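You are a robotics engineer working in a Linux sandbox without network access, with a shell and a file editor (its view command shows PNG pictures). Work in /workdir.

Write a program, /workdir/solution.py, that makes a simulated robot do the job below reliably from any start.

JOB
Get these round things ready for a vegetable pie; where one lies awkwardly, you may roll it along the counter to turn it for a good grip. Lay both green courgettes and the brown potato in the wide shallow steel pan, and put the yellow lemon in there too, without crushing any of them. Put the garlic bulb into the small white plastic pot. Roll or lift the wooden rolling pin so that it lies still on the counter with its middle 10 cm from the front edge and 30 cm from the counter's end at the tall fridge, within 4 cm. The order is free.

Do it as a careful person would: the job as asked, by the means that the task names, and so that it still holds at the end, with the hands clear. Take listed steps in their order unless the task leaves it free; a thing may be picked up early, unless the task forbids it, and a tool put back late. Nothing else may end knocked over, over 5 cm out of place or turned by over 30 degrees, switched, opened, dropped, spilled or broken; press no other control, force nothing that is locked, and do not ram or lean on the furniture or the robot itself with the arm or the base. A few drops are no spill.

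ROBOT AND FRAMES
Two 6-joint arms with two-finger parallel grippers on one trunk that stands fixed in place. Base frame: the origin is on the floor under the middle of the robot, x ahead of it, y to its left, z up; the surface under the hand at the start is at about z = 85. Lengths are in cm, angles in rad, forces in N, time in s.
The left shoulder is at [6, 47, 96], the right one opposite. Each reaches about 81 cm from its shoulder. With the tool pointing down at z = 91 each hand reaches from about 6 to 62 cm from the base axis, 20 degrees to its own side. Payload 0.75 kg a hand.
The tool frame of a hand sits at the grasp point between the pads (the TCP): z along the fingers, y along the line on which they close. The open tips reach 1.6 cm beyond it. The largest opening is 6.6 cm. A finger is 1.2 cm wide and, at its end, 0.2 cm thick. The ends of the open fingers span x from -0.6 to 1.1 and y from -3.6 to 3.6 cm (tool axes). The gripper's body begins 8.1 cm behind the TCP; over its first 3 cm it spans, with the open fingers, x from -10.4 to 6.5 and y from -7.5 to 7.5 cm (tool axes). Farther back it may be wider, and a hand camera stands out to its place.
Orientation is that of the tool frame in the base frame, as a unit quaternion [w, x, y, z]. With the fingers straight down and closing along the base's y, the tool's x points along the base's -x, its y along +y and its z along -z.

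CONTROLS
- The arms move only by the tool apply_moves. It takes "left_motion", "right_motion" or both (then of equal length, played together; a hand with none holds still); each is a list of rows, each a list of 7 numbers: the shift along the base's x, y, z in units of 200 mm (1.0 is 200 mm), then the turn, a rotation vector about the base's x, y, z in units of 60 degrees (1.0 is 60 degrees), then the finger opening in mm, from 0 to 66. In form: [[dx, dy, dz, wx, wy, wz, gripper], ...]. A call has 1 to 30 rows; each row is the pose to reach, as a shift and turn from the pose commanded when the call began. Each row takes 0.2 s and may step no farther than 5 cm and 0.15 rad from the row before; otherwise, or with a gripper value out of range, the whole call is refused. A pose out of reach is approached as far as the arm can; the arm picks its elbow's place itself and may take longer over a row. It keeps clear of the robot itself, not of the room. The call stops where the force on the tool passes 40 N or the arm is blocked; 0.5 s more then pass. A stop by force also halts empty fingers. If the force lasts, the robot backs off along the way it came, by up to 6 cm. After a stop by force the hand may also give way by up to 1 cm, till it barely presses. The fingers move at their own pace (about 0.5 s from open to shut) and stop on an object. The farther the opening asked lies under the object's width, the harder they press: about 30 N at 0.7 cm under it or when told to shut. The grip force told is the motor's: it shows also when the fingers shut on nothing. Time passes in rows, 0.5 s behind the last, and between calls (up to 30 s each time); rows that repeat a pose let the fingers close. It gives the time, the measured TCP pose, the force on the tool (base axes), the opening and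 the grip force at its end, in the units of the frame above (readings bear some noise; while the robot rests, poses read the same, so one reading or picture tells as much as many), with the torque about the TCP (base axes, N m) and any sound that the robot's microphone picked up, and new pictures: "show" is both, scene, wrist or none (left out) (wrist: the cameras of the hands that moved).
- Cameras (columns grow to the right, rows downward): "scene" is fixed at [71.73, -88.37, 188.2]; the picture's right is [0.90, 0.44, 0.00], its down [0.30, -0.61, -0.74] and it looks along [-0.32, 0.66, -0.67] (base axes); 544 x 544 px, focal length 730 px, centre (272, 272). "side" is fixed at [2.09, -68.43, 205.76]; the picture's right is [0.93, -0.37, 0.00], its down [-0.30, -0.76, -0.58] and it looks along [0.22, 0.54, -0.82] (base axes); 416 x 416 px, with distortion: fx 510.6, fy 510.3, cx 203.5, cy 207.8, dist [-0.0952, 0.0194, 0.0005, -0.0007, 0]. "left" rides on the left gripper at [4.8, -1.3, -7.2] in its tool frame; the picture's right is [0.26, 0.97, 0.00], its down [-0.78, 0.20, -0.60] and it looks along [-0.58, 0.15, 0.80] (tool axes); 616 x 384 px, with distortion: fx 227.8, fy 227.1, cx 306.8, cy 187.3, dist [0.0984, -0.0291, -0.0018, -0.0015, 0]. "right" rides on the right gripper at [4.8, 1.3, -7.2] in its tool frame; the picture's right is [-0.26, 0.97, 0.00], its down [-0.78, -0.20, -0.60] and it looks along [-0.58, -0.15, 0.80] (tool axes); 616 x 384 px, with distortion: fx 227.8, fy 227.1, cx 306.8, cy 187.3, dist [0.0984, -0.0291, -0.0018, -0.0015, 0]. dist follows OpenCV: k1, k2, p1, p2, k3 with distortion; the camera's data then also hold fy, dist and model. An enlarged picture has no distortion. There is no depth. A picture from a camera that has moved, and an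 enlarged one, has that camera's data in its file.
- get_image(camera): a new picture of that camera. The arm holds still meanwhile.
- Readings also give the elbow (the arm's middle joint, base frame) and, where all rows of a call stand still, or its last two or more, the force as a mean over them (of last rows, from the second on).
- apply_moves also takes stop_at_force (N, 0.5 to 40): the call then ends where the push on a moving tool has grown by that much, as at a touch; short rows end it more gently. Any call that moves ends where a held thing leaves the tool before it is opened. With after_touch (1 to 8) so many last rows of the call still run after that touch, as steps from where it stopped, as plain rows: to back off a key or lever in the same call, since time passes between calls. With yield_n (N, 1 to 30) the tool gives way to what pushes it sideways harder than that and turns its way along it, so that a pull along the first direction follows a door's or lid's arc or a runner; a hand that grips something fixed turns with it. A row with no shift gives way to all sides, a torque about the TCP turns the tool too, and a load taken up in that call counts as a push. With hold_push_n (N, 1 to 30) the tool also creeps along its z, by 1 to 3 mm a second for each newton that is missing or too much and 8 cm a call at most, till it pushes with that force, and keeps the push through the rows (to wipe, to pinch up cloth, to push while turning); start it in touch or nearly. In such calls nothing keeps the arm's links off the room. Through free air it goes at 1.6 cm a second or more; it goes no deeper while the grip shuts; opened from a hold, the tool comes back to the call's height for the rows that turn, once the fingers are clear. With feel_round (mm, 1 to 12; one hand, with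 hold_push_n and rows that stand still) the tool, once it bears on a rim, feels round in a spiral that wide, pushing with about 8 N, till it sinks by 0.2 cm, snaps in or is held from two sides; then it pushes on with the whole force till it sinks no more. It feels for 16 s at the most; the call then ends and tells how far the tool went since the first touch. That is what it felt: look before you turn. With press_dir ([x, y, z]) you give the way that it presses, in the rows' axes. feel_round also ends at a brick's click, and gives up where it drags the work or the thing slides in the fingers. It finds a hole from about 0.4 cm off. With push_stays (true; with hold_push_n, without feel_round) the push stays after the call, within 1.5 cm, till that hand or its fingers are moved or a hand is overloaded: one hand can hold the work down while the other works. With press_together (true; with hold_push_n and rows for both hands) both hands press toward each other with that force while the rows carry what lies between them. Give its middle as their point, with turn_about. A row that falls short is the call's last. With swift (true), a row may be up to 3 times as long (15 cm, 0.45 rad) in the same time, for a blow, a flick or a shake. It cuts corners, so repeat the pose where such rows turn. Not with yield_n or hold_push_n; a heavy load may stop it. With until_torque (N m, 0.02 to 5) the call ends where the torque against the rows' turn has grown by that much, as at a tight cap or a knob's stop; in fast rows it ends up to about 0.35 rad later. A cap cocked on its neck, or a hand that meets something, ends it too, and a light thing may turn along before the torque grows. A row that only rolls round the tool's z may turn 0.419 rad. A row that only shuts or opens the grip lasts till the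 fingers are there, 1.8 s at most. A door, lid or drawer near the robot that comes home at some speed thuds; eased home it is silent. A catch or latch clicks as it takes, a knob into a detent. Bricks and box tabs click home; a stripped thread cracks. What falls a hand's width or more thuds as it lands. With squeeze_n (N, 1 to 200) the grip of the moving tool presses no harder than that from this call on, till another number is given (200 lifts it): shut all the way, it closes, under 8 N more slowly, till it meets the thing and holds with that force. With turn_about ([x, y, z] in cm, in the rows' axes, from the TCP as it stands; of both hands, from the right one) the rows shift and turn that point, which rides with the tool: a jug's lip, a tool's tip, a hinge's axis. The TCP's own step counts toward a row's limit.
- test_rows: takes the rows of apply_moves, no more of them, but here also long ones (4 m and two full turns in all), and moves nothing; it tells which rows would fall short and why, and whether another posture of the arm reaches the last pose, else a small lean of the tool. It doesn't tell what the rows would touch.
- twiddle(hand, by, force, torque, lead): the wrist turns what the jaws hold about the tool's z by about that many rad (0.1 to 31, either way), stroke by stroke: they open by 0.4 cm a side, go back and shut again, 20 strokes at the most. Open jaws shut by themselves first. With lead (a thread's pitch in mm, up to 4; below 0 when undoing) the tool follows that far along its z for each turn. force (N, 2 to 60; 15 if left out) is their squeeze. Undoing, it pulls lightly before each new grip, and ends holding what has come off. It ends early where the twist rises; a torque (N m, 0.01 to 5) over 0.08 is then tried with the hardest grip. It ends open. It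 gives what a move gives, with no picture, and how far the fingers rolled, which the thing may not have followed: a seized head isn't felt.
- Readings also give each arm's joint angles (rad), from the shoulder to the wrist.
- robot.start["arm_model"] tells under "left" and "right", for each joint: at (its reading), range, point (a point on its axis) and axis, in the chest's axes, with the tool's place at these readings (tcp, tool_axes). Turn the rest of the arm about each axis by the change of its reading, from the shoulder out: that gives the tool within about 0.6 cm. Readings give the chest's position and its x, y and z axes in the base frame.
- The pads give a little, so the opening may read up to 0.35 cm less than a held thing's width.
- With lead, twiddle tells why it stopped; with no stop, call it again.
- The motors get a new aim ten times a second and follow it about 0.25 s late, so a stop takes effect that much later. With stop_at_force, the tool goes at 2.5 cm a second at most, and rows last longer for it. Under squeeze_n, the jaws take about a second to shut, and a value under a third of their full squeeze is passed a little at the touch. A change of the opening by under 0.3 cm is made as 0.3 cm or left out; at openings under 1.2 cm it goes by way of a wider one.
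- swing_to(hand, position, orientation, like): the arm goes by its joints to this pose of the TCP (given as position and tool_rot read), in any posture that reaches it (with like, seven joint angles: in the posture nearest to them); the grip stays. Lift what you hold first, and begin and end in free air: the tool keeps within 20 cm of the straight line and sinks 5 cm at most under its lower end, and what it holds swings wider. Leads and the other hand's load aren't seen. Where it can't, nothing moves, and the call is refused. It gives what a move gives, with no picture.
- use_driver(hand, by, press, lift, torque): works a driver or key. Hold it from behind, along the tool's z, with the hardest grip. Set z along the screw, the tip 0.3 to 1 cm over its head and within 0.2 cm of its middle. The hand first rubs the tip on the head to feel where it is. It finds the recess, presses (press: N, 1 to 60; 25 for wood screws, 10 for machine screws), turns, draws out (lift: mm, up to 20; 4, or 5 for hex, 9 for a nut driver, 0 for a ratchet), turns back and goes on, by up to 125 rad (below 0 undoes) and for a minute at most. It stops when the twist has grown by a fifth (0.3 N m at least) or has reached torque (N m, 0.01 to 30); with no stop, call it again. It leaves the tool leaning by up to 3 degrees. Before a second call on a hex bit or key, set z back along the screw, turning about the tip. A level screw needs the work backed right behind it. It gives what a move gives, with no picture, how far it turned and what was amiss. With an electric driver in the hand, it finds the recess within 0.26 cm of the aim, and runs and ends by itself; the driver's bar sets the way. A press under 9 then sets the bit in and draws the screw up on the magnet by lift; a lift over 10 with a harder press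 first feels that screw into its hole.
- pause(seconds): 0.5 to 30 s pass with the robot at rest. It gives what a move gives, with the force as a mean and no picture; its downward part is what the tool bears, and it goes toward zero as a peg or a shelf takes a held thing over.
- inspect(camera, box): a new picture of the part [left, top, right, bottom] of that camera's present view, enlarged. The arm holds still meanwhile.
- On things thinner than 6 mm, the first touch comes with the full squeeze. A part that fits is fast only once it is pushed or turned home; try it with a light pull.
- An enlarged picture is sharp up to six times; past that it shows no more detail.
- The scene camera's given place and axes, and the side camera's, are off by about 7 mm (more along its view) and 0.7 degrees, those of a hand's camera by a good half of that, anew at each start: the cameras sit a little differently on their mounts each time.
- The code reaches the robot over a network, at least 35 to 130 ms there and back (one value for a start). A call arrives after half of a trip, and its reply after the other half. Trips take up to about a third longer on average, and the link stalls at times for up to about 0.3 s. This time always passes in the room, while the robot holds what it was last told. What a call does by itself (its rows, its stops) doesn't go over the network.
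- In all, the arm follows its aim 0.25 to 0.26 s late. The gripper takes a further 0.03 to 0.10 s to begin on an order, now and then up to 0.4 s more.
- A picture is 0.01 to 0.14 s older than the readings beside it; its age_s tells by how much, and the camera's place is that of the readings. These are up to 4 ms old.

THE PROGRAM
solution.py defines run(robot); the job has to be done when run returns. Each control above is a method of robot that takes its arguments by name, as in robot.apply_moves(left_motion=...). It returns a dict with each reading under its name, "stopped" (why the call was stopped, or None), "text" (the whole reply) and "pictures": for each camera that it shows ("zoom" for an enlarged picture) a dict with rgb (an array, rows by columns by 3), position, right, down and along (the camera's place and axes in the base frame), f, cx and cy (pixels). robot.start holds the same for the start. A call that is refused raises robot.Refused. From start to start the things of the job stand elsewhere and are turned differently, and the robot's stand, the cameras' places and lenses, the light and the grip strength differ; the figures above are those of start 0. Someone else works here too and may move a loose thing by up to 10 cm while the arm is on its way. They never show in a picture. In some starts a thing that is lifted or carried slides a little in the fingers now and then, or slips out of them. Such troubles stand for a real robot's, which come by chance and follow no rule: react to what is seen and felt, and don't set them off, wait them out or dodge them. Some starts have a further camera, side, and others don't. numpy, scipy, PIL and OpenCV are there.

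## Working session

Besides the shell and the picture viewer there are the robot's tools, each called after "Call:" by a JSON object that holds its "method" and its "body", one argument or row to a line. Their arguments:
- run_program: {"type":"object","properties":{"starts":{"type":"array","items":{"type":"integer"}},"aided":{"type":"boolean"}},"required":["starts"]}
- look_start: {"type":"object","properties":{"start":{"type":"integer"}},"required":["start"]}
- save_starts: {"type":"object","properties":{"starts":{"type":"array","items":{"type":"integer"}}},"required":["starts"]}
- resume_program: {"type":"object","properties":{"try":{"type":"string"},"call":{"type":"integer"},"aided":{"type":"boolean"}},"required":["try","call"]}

Start 0 reads:
time: 0.0
left_position: [35.28, 30.18, 110.15]
left_tool_rot: [-0.004, 0.0, 1.0, 0.003]
left_contact_force: [-0.2, -0.4, 0.7]
left_torque: [0.01, -0.03, 0.0]
left_opening: 6.6
left_finger_force: 0.0
left_joint angles: [0.522, -0.058, 0.0, 1.499, -0.002, 1.712, 0.52]
left_elbow: [9.69, 44.89, 126.31]
right_position: [28.91, -2.84, 110.02]
right_tool_rot: [-0.003, 0.0, 1.0, -0.005]
right_contact_force: [-2.0, -0.4, -1.3]
right_torque: [0.02, -0.02, 0.01]
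right_opening: 6.6
right_finger_force: 0.1
right_joint angles: [1.093, 0.716, 0.0, 0.321, 0.0, 2.117, 1.091]
right_elbow: [17.1, -25.47, 114.7]
chest position: [-0.01, -0.01, 95.98]
chest axes: [[1.0, 0.0, 0.0], [0.0, 1.0, 0.0], [0.0, 0.0, 1.0]]
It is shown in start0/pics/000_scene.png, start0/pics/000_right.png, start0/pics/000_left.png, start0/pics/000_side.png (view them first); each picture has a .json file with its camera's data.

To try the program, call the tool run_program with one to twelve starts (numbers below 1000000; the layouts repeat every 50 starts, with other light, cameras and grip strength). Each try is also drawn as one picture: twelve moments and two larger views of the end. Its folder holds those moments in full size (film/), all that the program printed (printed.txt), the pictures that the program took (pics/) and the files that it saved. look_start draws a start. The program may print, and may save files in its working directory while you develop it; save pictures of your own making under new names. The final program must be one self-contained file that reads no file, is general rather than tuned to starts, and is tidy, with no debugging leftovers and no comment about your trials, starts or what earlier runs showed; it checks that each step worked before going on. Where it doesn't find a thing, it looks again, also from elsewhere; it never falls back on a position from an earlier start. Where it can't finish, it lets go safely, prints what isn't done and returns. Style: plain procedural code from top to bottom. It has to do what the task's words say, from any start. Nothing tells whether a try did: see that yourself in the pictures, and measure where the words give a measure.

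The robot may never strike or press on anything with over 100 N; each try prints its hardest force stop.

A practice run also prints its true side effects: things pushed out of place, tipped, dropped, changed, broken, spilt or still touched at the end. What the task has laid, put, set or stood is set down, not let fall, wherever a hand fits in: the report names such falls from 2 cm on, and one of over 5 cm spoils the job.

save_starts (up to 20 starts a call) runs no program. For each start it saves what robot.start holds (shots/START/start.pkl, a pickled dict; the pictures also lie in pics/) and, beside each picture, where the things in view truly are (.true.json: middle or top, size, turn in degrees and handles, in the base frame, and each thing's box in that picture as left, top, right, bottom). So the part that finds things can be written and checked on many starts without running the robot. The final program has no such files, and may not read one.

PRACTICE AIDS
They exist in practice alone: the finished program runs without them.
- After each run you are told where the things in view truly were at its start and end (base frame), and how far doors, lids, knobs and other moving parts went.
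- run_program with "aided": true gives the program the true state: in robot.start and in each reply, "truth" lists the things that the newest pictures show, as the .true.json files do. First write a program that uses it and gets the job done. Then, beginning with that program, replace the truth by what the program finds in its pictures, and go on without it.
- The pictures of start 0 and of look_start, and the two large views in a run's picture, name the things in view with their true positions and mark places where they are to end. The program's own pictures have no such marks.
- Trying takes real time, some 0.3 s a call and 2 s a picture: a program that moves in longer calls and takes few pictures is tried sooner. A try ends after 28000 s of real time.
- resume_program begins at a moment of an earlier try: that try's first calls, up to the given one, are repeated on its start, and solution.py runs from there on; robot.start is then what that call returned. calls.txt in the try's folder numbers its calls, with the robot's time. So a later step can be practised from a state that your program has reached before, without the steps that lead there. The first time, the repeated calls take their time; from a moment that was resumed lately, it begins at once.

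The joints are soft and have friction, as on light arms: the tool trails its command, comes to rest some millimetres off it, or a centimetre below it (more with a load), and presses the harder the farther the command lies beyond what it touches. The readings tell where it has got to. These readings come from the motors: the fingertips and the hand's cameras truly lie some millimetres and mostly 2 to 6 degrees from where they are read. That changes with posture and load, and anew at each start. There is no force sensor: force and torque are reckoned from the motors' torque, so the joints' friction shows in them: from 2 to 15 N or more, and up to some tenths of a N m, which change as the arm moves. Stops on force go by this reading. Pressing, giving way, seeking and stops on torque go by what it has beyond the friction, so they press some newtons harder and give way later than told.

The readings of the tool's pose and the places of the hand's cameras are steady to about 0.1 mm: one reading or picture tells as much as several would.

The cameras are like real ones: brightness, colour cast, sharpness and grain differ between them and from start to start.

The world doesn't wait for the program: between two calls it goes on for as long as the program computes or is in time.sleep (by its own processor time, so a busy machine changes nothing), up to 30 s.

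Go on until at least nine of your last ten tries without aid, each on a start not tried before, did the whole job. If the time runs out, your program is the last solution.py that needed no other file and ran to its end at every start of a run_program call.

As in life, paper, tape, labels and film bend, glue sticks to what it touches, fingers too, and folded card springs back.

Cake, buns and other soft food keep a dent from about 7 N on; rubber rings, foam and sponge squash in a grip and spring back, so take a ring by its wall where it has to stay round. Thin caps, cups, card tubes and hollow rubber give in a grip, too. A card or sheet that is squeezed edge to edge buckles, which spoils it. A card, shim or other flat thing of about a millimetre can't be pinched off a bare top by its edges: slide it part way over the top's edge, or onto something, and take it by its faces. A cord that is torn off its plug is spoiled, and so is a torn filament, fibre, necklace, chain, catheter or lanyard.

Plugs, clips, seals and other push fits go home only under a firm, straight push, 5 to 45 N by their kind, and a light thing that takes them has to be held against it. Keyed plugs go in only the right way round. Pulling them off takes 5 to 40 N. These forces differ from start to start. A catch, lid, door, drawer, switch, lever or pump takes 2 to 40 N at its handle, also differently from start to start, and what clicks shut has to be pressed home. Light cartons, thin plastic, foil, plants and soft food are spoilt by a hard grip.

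```bash
cd /workdir; ls -laR . | head -50; cat start0/pics/*.json; nproc; free -g; python3 -V; pip list 2>/dev/null
```

```text
.:
total 16
drwxr-xr-x  4 agent agent 4096 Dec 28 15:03 .
drwxr-xr-x 22 root  root  4096 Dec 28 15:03 ..
drwxr-xr-x  2 agent agent 4096 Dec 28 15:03 pics
drwxr-xr-x  3 agent agent 4096 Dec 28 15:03 start0

./pics:
total 8
drwxr-xr-x 2 agent agent 4096 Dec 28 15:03 .
drwxr-xr-x 4 agent agent 4096 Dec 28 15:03 ..

./start0:
total 12
drwxr-xr-x 3 agent agent 4096 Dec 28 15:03 .
drwxr-xr-x 4 agent agent 4096 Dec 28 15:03 ..
drwxr-xr-x 2 agent agent 4096 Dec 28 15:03 pics

./start0/pics:
total 1240
drwxr-xr-x 2 agent agent   4096 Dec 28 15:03 .
drwxr-xr-x 3 agent agent   4096 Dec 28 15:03 ..
-rw-r--r-- 1 agent agent    275 Jan  1  1970 000_left.json
-rw-r--r-- 1 agent agent 285368 Jan  1  1970 000_left.png
-rw-r--r-- 1 agent agent    278 Jan  1  1970 000_right.json
-rw-r--r-- 1 agent agent 277351 Jan  1  1970 000_right.png
-rw-r--r-- 1 agent agent    195 Jan  1  1970 000_scene.json
-rw-r--r-- 1 agent agent 423918 Jan  1  1970 000_scene.png
-rw-r--r-- 1 agent agent    272 Jan  1  1970 000_side.json
-rw-r--r-- 1 agent agent 251340 Jan  1  1970 000_side.png
{"position": [30.52, 28.81, 117.51], "right": [-0.2541, 0.9671, 0.0107], "down": [0.7817, 0.1988, 0.591], "along": [0.5695, 0.1586, -0.8065], "f": 227.8, "cx": 306.8, "cy": 187.3, "fy": 227.1, "dist": [0.0984, -0.0291, -0.0018, -0.0015, 0], "model": "radial", "age_s": 0.086}{"position": [24.14, -1.44, 117.33], "right": [0.2567, 0.9664, -0.0106], "down": [0.7788, -0.2003, 0.5944], "along": [0.5723, -0.1608, -0.8041], "f": 227.8, "cx": 306.8, "cy": 187.3, "fy": 227.1, "dist": [0.0984, -0.0291, -0.0018, -0.0015, 0], "model": "radial", "age_s": 0.094}{"position": [71.73, -88.37, 188.2], "right": [0.8992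, 0.4376, 0.0], "down": [0.2953, -0.6069, -0.7379], "along": [-0.3229, 0.6635, -0.6749], "f": 730.5, "cx": 272.0, "cy": 272.0, "age_s": 0.094}{"position": [2.09, -68.43, 205.76], "right": [0.9277, -0.3734, 0.0], "down": [-0.3047, -0.757, -0.578], "along": [0.2159, 0.5362, -0.816], "f": 510.6, "cx": 203.5, "cy": 207.8, "fy": 510.3, "dist": [-0.0952, 0.0194, 0.0005, -0.0007, 0], "model": "radial", "age_s": 0.069}2
               total        used        free      shared  buff/cache   available
Mem:               3           0           3           0           0           3
Swap:              0           0           0
Python 3.13.15
```

View /workdir/start0/pics/000_scene.png

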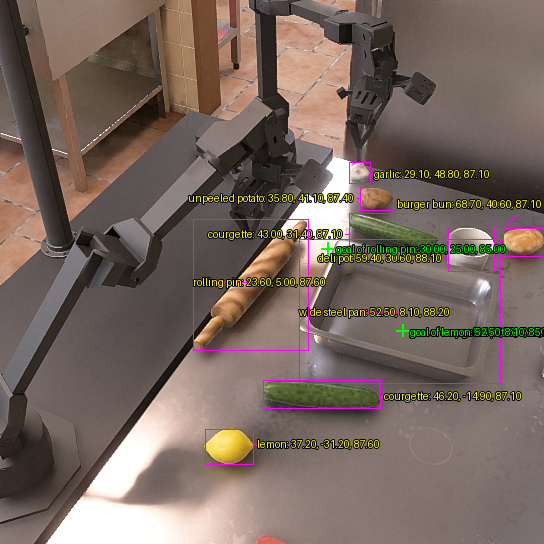

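View /workdir/start0/pics/000_right.png

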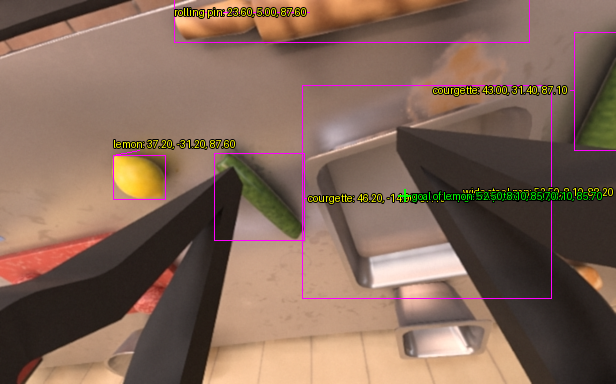

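View /workdir/start0/pics/000_left.png

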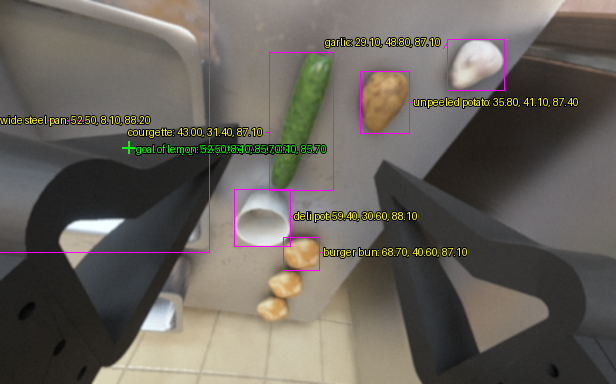

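View /workdir/start0/pics/000_side.png

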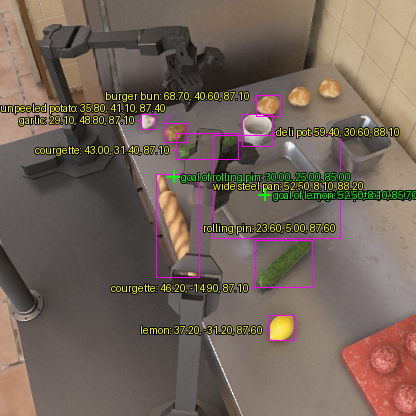

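Call:
{"method": "save_starts", "body": {
  "starts": [0,1,2,3,4,5,6,7,8,9,10,11,12,13,14,15,16,17,18,19]
}}

```text
shots/0: start.pkl, pics/000_scene.true.json, pics/000_right.true.json, pics/000_left.true.json, pics/000_side.true.json
shots/1: start.pkl, pics/000_scene.true.json, pics/000_right.true.json, pics/000_left.true.json, pics/000_side.true.json
shots/2: start.pkl, pics/000_scene.true.json, pics/000_right.true.json, pics/000_left.true.json, pics/000_side.true.json
shots/3: start.pkl, pics/000_scene.true.json, pics/000_right.true.json, pics/000_left.true.json, pics/000_side.true.json
shots/4: start.pkl, pics/000_scene.true.json, pics/000_right.true.json, pics/000_left.true.json, pics/000_side.true.json
shots/5: start.pkl, pics/000_scene.true.json, pics/000_right.true.json, pics/000_left.true.json, pics/000_side.true.json
shots/6: start.pkl, pics/000_scene.true.json, pics/000_right.true.json, pics/000_left.true.json, pics/000_side.true.json
shots/7: start.pkl, pics/000_scene.true.json, pics/000_right.true.json, pics/000_left.true.json, pics/000_side.true.json
shots/8: start.pkl, pics/000_scene.true.json, pics/000_right.true.json, pics/000_left.true.json, pics/000_side.true.json
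shots/9: start.pkl, pics/000_scene.true.json, pics/000_right.true.json, pics/000_left.true.json, pics/000_side.true.json
shots/10: start.pkl, pics/000_scene.true.json, pics/000_right.true.json, pics/000_left.true.json, pics/000_side.true.json
shots/11: start.pkl, pics/000_scene.true.json, pics/000_right.true.json, pics/000_left.true.json, pics/000_side.true.json
shots/12: start.pkl, pics/000_scene.true.json, pics/000_right.true.json, pics/000_left.true.json, pics/000_side.true.json
shots/13: start.pkl, pics/000_scene.true.json, pics/000_right.true.json, pics/000_left.true.json, pics/000_side.true.json
shots/14: start.pkl, pics/000_scene.true.json, pics/000_right.true.json, pics/000_left.true.json, pics/000_side.true.json
shots/15: start.pkl, pics/000_scene.true.json, pics/000_right.true.json, pics/000_left.true.json, pics/000_side.true.json
shots/16: start.pkl, pics/000_scene.true.json, pics/000_right.true.json, pics/000_left.true.json, pics/000_side.true.json
shots/17: start.pkl, pics/000_scene.true.json, pics/000_right.true.json, pics/000_left.true.json, pics/000_side.true.json
shots/18: start.pkl, pics/000_scene.true.json, pics/000_right.true.json, pics/000_left.true.json, pics/000_side.true.json
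shots/19: start.pkl, pics/000_scene.true.json, pics/000_right.true.json, pics/000_left.true.json, pics/000_side.true.json
```

```bash
cd /workdir; ls -R shots | head -60; python3 -c "
import numpy, scipy, cv2, PIL; print(numpy.__version__, scipy.__version__, cv2.__version__, PIL.__version__)"; python3 -c "import torch" ; python3 -c "import sklearn"; python3 -c "import matplotlib"; which gcc g++ cc
```

```text
shots:
0
1
10
11
12
13
14
15
16
17
18
19
2
3
4
5
6
7
8
9

shots/0:
pics
start.pkl

shots/0/pics:
000_left.json
000_left.png
000_left.true.json
000_right.json
000_right.png
000_right.true.json
000_scene.json
000_scene.png
000_scene.true.json
000_side.json
000_side.png
000_side.true.json

shots/1:
pics
start.pkl

shots/1/pics:
000_left.json
000_left.png
000_left.true.json
000_right.json
000_right.png
000_right.true.json
000_scene.json
000_scene.png
000_scene.true.json
000_side.json
000_side.png
000_side.true.json

shots/10:
pics
2.3.5 1.16.1 4.12.0 12.3.0Traceback (most recent call last):
  File "<string>", line 1, in <module>
    import torch
ModuleNotFoundError: No module named 'torch'
Traceback (most recent call last):
  File "<string>", line 1, in <module>
    import sklearn
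ModuleNotFoundError: No module named 'sklearn'
Traceback (most recent call last):
  File "<string>", line 1, in <module>
    import matplotlib
ModuleNotFoundError: No module named 'matplotlib'
which: no gcc in (/usr/local/sbin:/usr/local/bin:/usr/sbin:/usr/bin:/sbin:/bin)
which: no g++ in (/usr/local/sbin:/usr/local/bin:/usr/sbin:/usr/bin:/sbin:/bin)
which: no cc in (/usr/local/sbin:/usr/local/bin:/usr/sbin:/usr/bin:/sbin:/bin)
```

```bash
cd /workdir; cat shots/0/pics/000_scene.true.json; echo; python3 -c "
import pickle
d=pickle.load(open('shots/0/start.pkl','rb'))
for k,v in d.items():
    if k=='pictures':
        for c,p in v.items(): print(c,{a:(b if a!='rgb' else b.shape) for a,b in p.items()})
    else: print(k,':',v)
"
```

```text
{"time_s": 0.0, "things": [{"name": "courgette", "centre": [46.2, -14.9, 87.1], "size": [20.0, 4.2, 4.1], "yaw": -159.0, "tilt": 0, "foot_top_z": [85.0, 89.1], "box": [263, 380, 380, 408]}, {"name": "wide steel pan", "centre": [52.5, 8.1, 88.2], "size": [32.5, 26.5, 6.5], "yaw": -174.0, "tilt": 0, "foot_top_z": [85.0, 91.5], "box": [299, 239, 500, 383]}, {"name": "courgette", "centre": [43.0, 31.4, 87.1], "size": [20.0, 4.2, 4.1], "yaw": 0.0, "tilt": 0, "foot_top_z": [85.0, 89.1], "box": [349, 213, 439, 252]}, {"name": "unpeeled potato", "centre": [35.8, 41.1, 87.4], "size": [7.5, 5.8, 4.8], "yaw": 18.0, "tilt": 0, "foot_top_z": [85.0, 89.8], "box": [360, 187, 393, 210]}, {"name": "garlic", "centre": [29.1, 48.8, 87.1], "size": [4.8, 5.0, 4.5], "yaw": -93.0, "tilt": 45, "foot_top_z": [83.7, 90.5], "box": [349, 162, 370, 183]}, {"name": "deli pot", "centre": [59.4, 30.6, 88.1], "size": [9.2, 8.8, 6.1], "yaw": -86.0, "tilt": 0, "foot_top_z": [85.0, 91.1], "box": [448, 227, 494, 271]}, {"name": "lemon", "centre": [37.2, -31.2, 87.6], "size":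 [7.9, 5.6, 5.4], "yaw": -159.0, "tilt": 22, "foot_top_z": [83.6, 91.6], "box": [205, 429, 253, 464]}, {"name": "rolling pin", "centre": [23.6, 5.0, 87.6], "size": [40.0, 5.2, 5.2], "yaw": 86.0, "tilt": 0, "foot_top_z": [85.0, 90.2], "box": [193, 219, 308, 350]}, {"name": "cooled counter top", "top": [61.0, -40.0, 85.0], "size": [184.0, 78.0], "yaw": -90.0}, {"name": "burger bun", "centre": [68.7, 40.6, 87.1], "corners": [[72.8, 40.8, 87.6], [70.9, 44.3, 87.6], [64.8, 41.8, 87.0], [67.2, 36.5, 87.6]], "top_z": 89.3, "box": [503, 228, 544, 256]}]}
stopped : None
text : time: 0.0
left_position: [35.28, 30.18, 110.15]
left_tool_rot: [-0.004, 0.0, 1.0, 0.003]
left_contact_force: [-0.2, -0.4, 0.7]
left_torque: [0.01, -0.03, 0.0]
left_opening: 6.6
left_finger_force: 0.0
left_joint angles: [0.522, -0.058, 0.0, 1.499, -0.002, 1.712, 0.52]
left_elbow: [9.69, 44.89, 126.31]
right_position: [28.91, -2.84, 110.02]
right_tool_rot: [-0.003, 0.0, 1.0, -0.005]
right_contact_force: [-2.0, -0.4, -1.3]
right_torque: [0.02, -0.02, 0.01]
right_opening: 6.6
right_finger_force: 0.1
right_joint angles: [1.093, 0.716, 0.0, 0.321, 0.0, 2.117, 1.091]
right_elbow: [17.1, -25.47, 114.7]
chest position: [-0.01, -0.01, 95.98]
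chest axes: [[1.0, 0.0, 0.0], [0.0, 1.0, 0.0], [0.0, 0.0, 1.0]]
time : 0.0
left_position : [35.28, 30.18, 110.15]
left_tool_rot : [-0.004, 0.0, 1.0, 0.003]
left_contact_force : [-0.2, -0.4, 0.7]
left_torque : [0.01, -0.03, 0.0]
left_opening : 6.6
left_finger_force : 0.0
left_joint angles : [0.522, -0.058, 0.0, 1.499, -0.002, 1.712, 0.52]
left_elbow : [9.69, 44.89, 126.31]
right_position : [28.91, -2.84, 110.02]
right_tool_rot : [-0.003, 0.0, 1.0, -0.005]
right_contact_force : [-2.0, -0.4, -1.3]
right_torque : [0.02, -0.02, 0.01]
right_opening : 6.6
right_finger_force : 0.1
right_joint angles : [1.093, 0.716, 0.0, 0.321, 0.0, 2.117, 1.091]
right_elbow : [17.1, -25.47, 114.7]
chest position : [-0.01, -0.01, 95.98]
chest axes : [[1.0, 0.0, 0.0], [0.0, 1.0, 0.0], [0.0, 0.0, 1.0]]
scene {'position': array([ 71.73, -88.37, 188.2 ]), 'right': array([0.8992, 0.4376, 0.    ]), 'down': array([ 0.2953, -0.6069, -0.7379]), 'along': array([-0.3229,  0.6635, -0.6749]), 'f': 730.5, 'cx': 272.0, 'cy': 272.0, 'age_s': 0.094, 'rgb': (544, 544, 3)}
right {'position': array([ 24.14,  -1.44, 117.33]), 'right': array([ 0.2567,  0.9664, -0.0106]), 'down': array([ 0.7788, -0.2003,  0.5944]), 'along': array([ 0.5723, -0.1608, -0.8041]), 'f': 227.8, 'cx': 306.8, 'cy': 187.3, 'fy': 227.1, 'dist': array([ 0.0984, -0.0291, -0.0018, -0.0015,  0.    ]), 'model': 'radial', 'age_s': 0.094, 'rgb': (384, 616, 3)}
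left {'position': array([ 30.52,  28.81, 117.51]), 'right': array([-0.2541,  0.9671,  0.0107]), 'down': array([0.7817, 0.1988, 0.591 ]), 'along': array([ 0.5695,  0.1586, -0.8065]), 'f': 227.8, 'cx': 306.8, 'cy': 187.3, 'fy': 227.1, 'dist': array([ 0.0984, -0.0291, -0.0018, -0.0015,  0.    ]), 'model': 'radial', 'age_s': 0.086, 'rgb': (384, 616, 3)}
side {'position': array([  2.09, -68.43, 205.76]), 'right': array([ 0.9277, -0.3734,  0.    ]), 'down': array([-0.3047, -0.757 , -0.578 ]), 'along': array([ 0.2159,  0.5362, -0.816 ]), 'f': 510.6, 'cx': 203.5, 'cy': 207.8, 'fy': 510.3, 'dist': array([-0.0952,  0.0194,  0.0005, -0.0007,  0.    ]), 'model': 'radial', 'age_s': 0.069, 'rgb': (416, 416, 3)}
arm_model : {'left': {'at': [0.52255, -0.0569, 0.0, 1.49924, -0.00122, 1.71164, 0.52098], 'range': [[-3.05433, 3.05433], [-1.81514, 1.22173], [0.0, 0.0], [0.03491, 3.10669], [-3.05433, 3.05433], [-1.8326, 2.19911], [-3.05433, 3.05433]], 'point': [[6.0, 47.0, -4.8], [6.0, 47.0, 0.0], [6.0, 47.0, 0.0], [9.67, 44.88, 30.29], [26.86, 34.98, 32.85], [35.46, 30.03, 34.13], [35.35, 30.11, 23.66]], 'axis': [[0.0, 0.0, -1.0], [0.4991, 0.8665, 0.0], [0.0, 0.0, 0.0], [0.4991, 0.8665, 0.0], [-0.8594, 0.495, -0.128], [0.499, 0.8666, 0.0011], [0.0102, -0.0072, 0.9999]], 'slides': [False, False, False, False, False, False, False], 'tcp': [35.26, 30.18, 14.16], 'tool_axes': [[-1.0, 0.0006, 0.0094], [0.0007, 1.0, 0.0072], [-0.0094, 0.0072, -0.9999]]}, 'right': {'at': [1.0924, 0.71558, 0.0, 0.32114, 0.00035, 2.11708, 1.09153], 'range': [[-3.05433, 3.05433], [-1.81514, 1.22173], [0.0, 0.0], [0.03491, 3.10669], [-3.05433, 3.05433], [-1.8326, 2.19911], [-3.05433, 3.05433]], 'point': [[6.0, -47.0, -4.81], [6.0, -47.0, 0.0], [6.0, -47.0, 0.0], [17.13, -25.54, 18.73], [25.05, -10.25, 28.91], [29.02, -2.61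, 34.0], [28.95, -2.72, 23.53]], 'axis': [[0.0, 0.0, 1.0], [-0.8877, 0.4603, 0.0], [0.0, 0.0, 0.0], [-0.8877, 0.4603, 0.0], [0.3963, 0.7642, 0.5089], [-0.8878, 0.4601, 0.0003], [-0.006, -0.0107, -0.9999]], 'slides': [False, False, False, False, False, False, False], 'tcp': [28.91, -2.83, 14.03], 'tool_axes': [[-1.0, -0.0003, 0.0052], [-0.0004, 0.9999, -0.0107], [-0.0052, -0.0107, -0.9999]]}}
```

```bash
cd /workdir; mkdir -p dev; cat > dev/mont.py <<'E'
import sys,numpy as np,cv2
def mont(files,out,cols=3,labels=None,scale=1.0):
    ims=[cv2.imread(f) if isinstance(f,str) else f for f in files]
    ims=[cv2.resize(i,None,fx=scale,fy=scale,interpolation=cv2.INTER_AREA) if scale!=1 else i for i in ims]
    h=max(i.shape[0] for i in ims); w=max(i.shape[1] for i in ims)
    rows=(len(ims)+cols-1)//cols
    M=np.zeros((rows*h,cols*w,3),np.uint8)
    for k,i in enumerate(ims):
        r,c=divmod(k,cols); M[r*h:r*h+i.shape[0],c*w:c*w+i.shape[1]]=i
        if labels: cv2.putText(M,str(labels[k]),(c*w+4,r*h+16),0,0.55,(0,255,255),2)
    cv2.imwrite(out,M)
if __name__=='__main__':
    mont(sys.argv[4:],sys.argv[1],int(sys.argv[2]),[s[-24:-4] for s in sys.argv[4:]],float(sys.argv[3]))
E
python3 - <<'E'
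import sys; sys.path.insert(0,'dev')
from mont import mont
mont([f'shots/{i}/pics/000_scene.png' for i in range(0,9)],'dev/m1.jpg',3,list(range(0,9)))
mont([f'shots/{i}/pics/000_scene.png' for i in range(9,18)],'dev/m2.jpg',3,list(range(9,18)))
import json,pickle,glob
for i in range(20):
    d=pickle.load(open(f'shots/{i}/start.pkl','rb'))
    print(i,'L',d['left_position'],'R',d['right_position'],'cam',d['pictures']['scene']['position'],d['pictures']['scene']['f'],list(d['pictures']))
    seen={}
    for f in glob.glob(f'shots/{i}/pics/*.true.json'):
        for t in json.load(open(f))['things']:
            seen[(t['name'],tuple(t.get('centre',t.get('top'))))]=t
    if i<6:
      for k,t in sorted(seen.items()):
        print('    ',k,t.get('size'),t.get('yaw'),t.get('tilt'))
E
```

```text
0 L [35.28, 30.18, 110.15] R [28.91, -2.84, 110.02] cam [ 71.73 -88.37 188.2 ] 730.5 ['scene', 'right', 'left', 'side']
     ('burger bun', (68.7, 40.6, 87.1)) None None None
     ('cooled counter top', (61.0, -40.0, 85.0)) [184.0, 78.0] -90.0 None
     ('courgette', (43.0, 31.4, 87.1)) [20.0, 4.2, 4.1] 0.0 0
     ('courgette', (46.2, -14.9, 87.1)) [20.0, 4.2, 4.1] -159.0 0
     ('deli pot', (59.4, 30.6, 88.1)) [9.2, 8.8, 6.1] -86.0 0
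     ('garlic', (29.1, 48.8, 87.1)) [4.8, 5.0, 4.5] -93.0 45
     ('lemon', (37.2, -31.2, 87.6)) [7.9, 5.6, 5.4] -159.0 22
     ('rolling pin', (23.6, 5.0, 87.6)) [40.0, 5.2, 5.2] 86.0 0
     ('unpeeled potato', (35.8, 41.1, 87.4)) [7.5, 5.8, 4.8] 18.0 0
     ('wide steel pan', (52.5, 8.1, 88.2)) [32.5, 26.5, 6.5] -174.0 0
1 L [26.84, 10.99, 110.15] R [27.24, -9.93, 110.09] cam [ 78.57  47.46 171.13] 471.5 ['scene', 'right', 'left', 'side']
     ('cooled counter top', (66.0, -45.0, 85.0)) [184.0, 78.0] -90.0 None
     ('courgette', (46.0, 10.8, 87.1)) [20.0, 4.2, 4.1] -178.0 0
     ('courgette', (55.0, -40.1, 87.1)) [20.0, 4.2, 4.1] 2.0 0
     ('deli pot', (67.0, 17.7, 88.1)) [9.2, 8.8, 6.1] -19.0 0
     ('garlic', (46.5, 31.7, 87.1)) [4.8, 5.0, 4.5] 51.0 45
     ('lemon', (30.5, -34.3, 87.6)) [7.9, 5.6, 5.4] -76.0 22
     ('rolling pin', (31.1, -7.7, 87.6)) [40.0, 5.2, 5.2] 89.0 0
     ('unpeeled potato', (29.1, 27.2, 87.4)) [7.5, 5.8, 4.8] -76.0 0
     ('wide steel pan', (60.9, -12.0, 88.2)) [32.5, 26.5, 6.5] 100.0 0
2 L [26.96, 10.86, 110.11] R [27.37, -9.5, 110.07] cam [ 72.68 -59.79 174.33] 507.5 ['scene', 'right', 'left', 'side']
     ('cooled counter top', (61.0, -40.0, 85.0)) [184.0, 78.0] -90.0 None
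     ('courgette', (42.4, 16.1, 87.1)) [20.0, 4.2, 4.1] -174.0 0
     ('courgette', (43.1, -43.9, 87.1)) [20.0, 4.2, 4.1] -95.0 0
     ('deli pot', (62.0, 25.2, 88.1)) [9.2, 8.8, 6.1] -47.0 0
     ('garlic', (46.4, 32.6, 87.1)) [4.8, 5.0, 4.5] -85.0 45
     ('lemon', (32.2, -39.8, 87.6)) [7.9, 5.6, 5.4] -13.0 22
     ('rolling pin', (27.7, -13.6, 87.6)) [40.0, 5.2, 5.2] 93.0 0
     ('unpeeled potato', (26.3, 14.6, 87.4)) [7.5, 5.8, 4.8] 22.0 0
     ('wide steel pan', (55.0, -8.3, 88.2)) [32.5, 26.5, 6.5] -9.0 0
3 L [33.23, 43.87, 110.21] R [30.07, -46.96, 115.8] cam [ 46.09 -77.84 158.71] 680.3 ['scene', 'right', 'left', 'side']
     ('burger bun', (68.7, 45.6, 87.1)) None None None
     ('cooled counter top', (61.0, -35.0, 85.0)) [184.0, 78.0] -90.0 None
     ('courgette', (48.9, 40.3, 87.1)) [20.0, 4.2, 4.1] -12.0 0
     ('courgette', (51.1, -12.4, 87.1)) [20.0, 4.2, 4.1] 62.0 0
     ('deli pot', (57.7, 54.6, 88.1)) [9.2, 8.8, 6.1] -28.0 0
     ('garlic', (38.5, 47.1, 87.1)) [4.8, 5.0, 4.5] -80.0 45
     ('lemon', (36.4, -22.0, 87.6)) [7.9, 5.6, 5.4] -179.0 22
     ('mince portion', (56.0, -63.0, 88.9)) [6.0, 6.0, 4.2] 56.0 0
     ('mince portion', (56.0, -53.0, 88.9)) [6.0, 6.0, 4.2] 67.0 0
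     ('mince portion', (56.0, -43.0, 88.9)) [6.0, 6.0, 4.2] -174.0 0
     ('prep board', (61.0, -53.0, 85.9)) [34.0, 25.0, 1.8] -88.0 0
     ('rolling pin', (24.4, 22.5, 87.6)) [40.0, 5.2, 5.2] -89.0 0
     ('unpeeled potato', (26.9, 53.8, 87.4)) [7.5, 5.8, 4.8] -50.0 0
     ('wide steel pan', (47.3, 15.9, 88.2)) [32.5, 26.5, 6.5] -88.0 0
     ('wiping cloth', (35.2, -75.1, 85.0)) None None None
4 L [35.37, 28.08, 110.18] R [30.08, -46.98, 115.85] cam [ 46.45 -85.7  203.58] 747.3 ['scene', 'right', 'left', 'side']
     ('cooled counter top', (71.0, -40.0, 85.0)) [184.0, 78.0] -90.0 None
     ('courgette', (57.6, -10.7, 87.1)) [20.0, 4.2, 4.1] 171.0 0
     ('courgette', (63.4, 32.4, 87.1)) [20.0, 4.2, 4.1] 162.0 0
     ('deli pot', (67.8, 48.0, 88.1)) [9.2, 8.8, 6.1] -81.0 0
     ('garlic', (47.8, 43.4, 87.1)) [4.8, 5.0, 4.5] -115.0 45
     ('lemon', (41.1, -14.5, 87.6)) [7.9, 5.6, 5.4] 101.0 22
     ('mince portion', (66.0, -48.0, 88.9)) [6.0, 6.0, 4.2] -174.0 0
     ('rolling pin', (38.0, 14.6, 87.6)) [40.0, 5.2, 5.2] -90.0 0
     ('unpeeled potato', (39.7, 49.5, 87.4)) [7.5, 5.8, 4.8] 83.0 0
     ('wide steel pan', (61.4, 10.5, 88.2)) [32.5, 26.5, 6.5] 3.0 0
5 L [29.14, 20.24, 110.19] R [27.79, -8.29, 112.8] cam [ 62.93 -77.92 156.61] 502.4 ['scene', 'right', 'left', 'side']
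     ('cooled counter top', (66.0, -45.0, 85.0)) [184.0, 78.0] -90.0 None
     ('courgette', (45.3, 22.1, 87.1)) [20.0, 4.2, 4.1] 178.0 0
     ('courgette', (57.5, -31.5, 87.1)) [20.0, 4.2, 4.1] -139.0 0
     ('deli pot', (51.2, 40.6, 88.1)) [9.2, 8.8, 6.1] 52.0 0
     ('garlic', (30.4, 36.3, 87.1)) [4.8, 5.0, 4.5] -175.0 45
     ('lemon', (36.0, -40.8, 87.6)) [7.9, 5.6, 5.4] -147.0 22
     ('rolling pin', (28.9, -3.0, 87.6)) [40.0, 5.2, 5.2] -90.0 0
     ('unpeeled potato', (30.3, 24.5, 87.4)) [7.5, 5.8, 4.8] -75.0 0
     ('wide steel pan', (55.5, -2.5, 88.2)) [32.5, 26.5, 6.5] -78.0 0
6 L [36.54, 26.99, 110.2] R [36.56, -67.07, 108.61] cam [ 60.26 -87.46 166.77] 555.3 ['scene', 'right', 'left', 'side']
7 L [27.16, 31.89, 119.82] R [30.06, -47.01, 115.85] cam [ 64.07 -66.67 169.18] 544.7 ['scene', 'right', 'left', 'side']
8 L [28.41, 21.19, 115.53] R [28.7, -4.53, 109.99] cam [ 71.91 -67.16 153.21] 543.8 ['scene', 'right', 'left', 'side']
9 L [31.0, 17.19, 110.12] R [27.52, -9.19, 110.11] cam [ 45.1  -89.19 157.13] 449.7 ['scene', 'right', 'left', 'side']
10 L [29.6, 19.43, 110.19] R [37.86, -65.01, 108.92] cam [ 81.84 -92.15 156.78] 569.1 ['scene', 'right', 'left', 'side']
11 L [27.27, 10.06, 110.15] R [27.11, -10.25, 110.08] cam [ 73.14 -65.94 166.96] 502.2 ['scene', 'right', 'left', 'side']
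12 L [33.03, 25.66, 110.17] R [28.55, -5.16, 110.01] cam [ 80.74 -59.49 206.5 ] 652.6 ['scene', 'right', 'left', 'side']
13 L [27.03, 10.44, 110.08] R [30.5, -18.06, 110.12] cam [ 75.92 -57.48 179.16] 524.8 ['scene', 'right', 'left', 'side']
14 L [27.37, 9.62, 110.05] R [27.69, -8.66, 110.09] cam [ 66.89 -62.86 165.96] 495.3 ['scene', 'right', 'left', 'side']
15 L [35.33, 28.35, 110.22] R [28.33, -6.11, 110.04] cam [ 62.54  56.07 189.27] 484.9 ['scene', 'right', 'left', 'side']
16 L [30.86, 17.44, 110.15] R [35.16, -69.02, 109.08] cam [  68.26 -132.51  168.37] 747.3 ['scene', 'right', 'left', 'side']
17 L [36.12, 28.1, 110.21] R [30.06, -47.01, 115.85] cam [ 57.73 -69.14 167.53] 545.5 ['scene', 'right', 'left', 'side']
18 L [28.01, 37.22, 120.52] R [30.05, -47.02, 115.86] cam [ 66.85 -53.08 180.46] 533.9 ['scene', 'right', 'left', 'side']
19 L [28.01, 7.7, 110.02] R [30.9, -17.28, 110.15] cam [ 55.05 -88.94 166.2 ] 519.1 ['scene', 'right', 'left', 'side']
```

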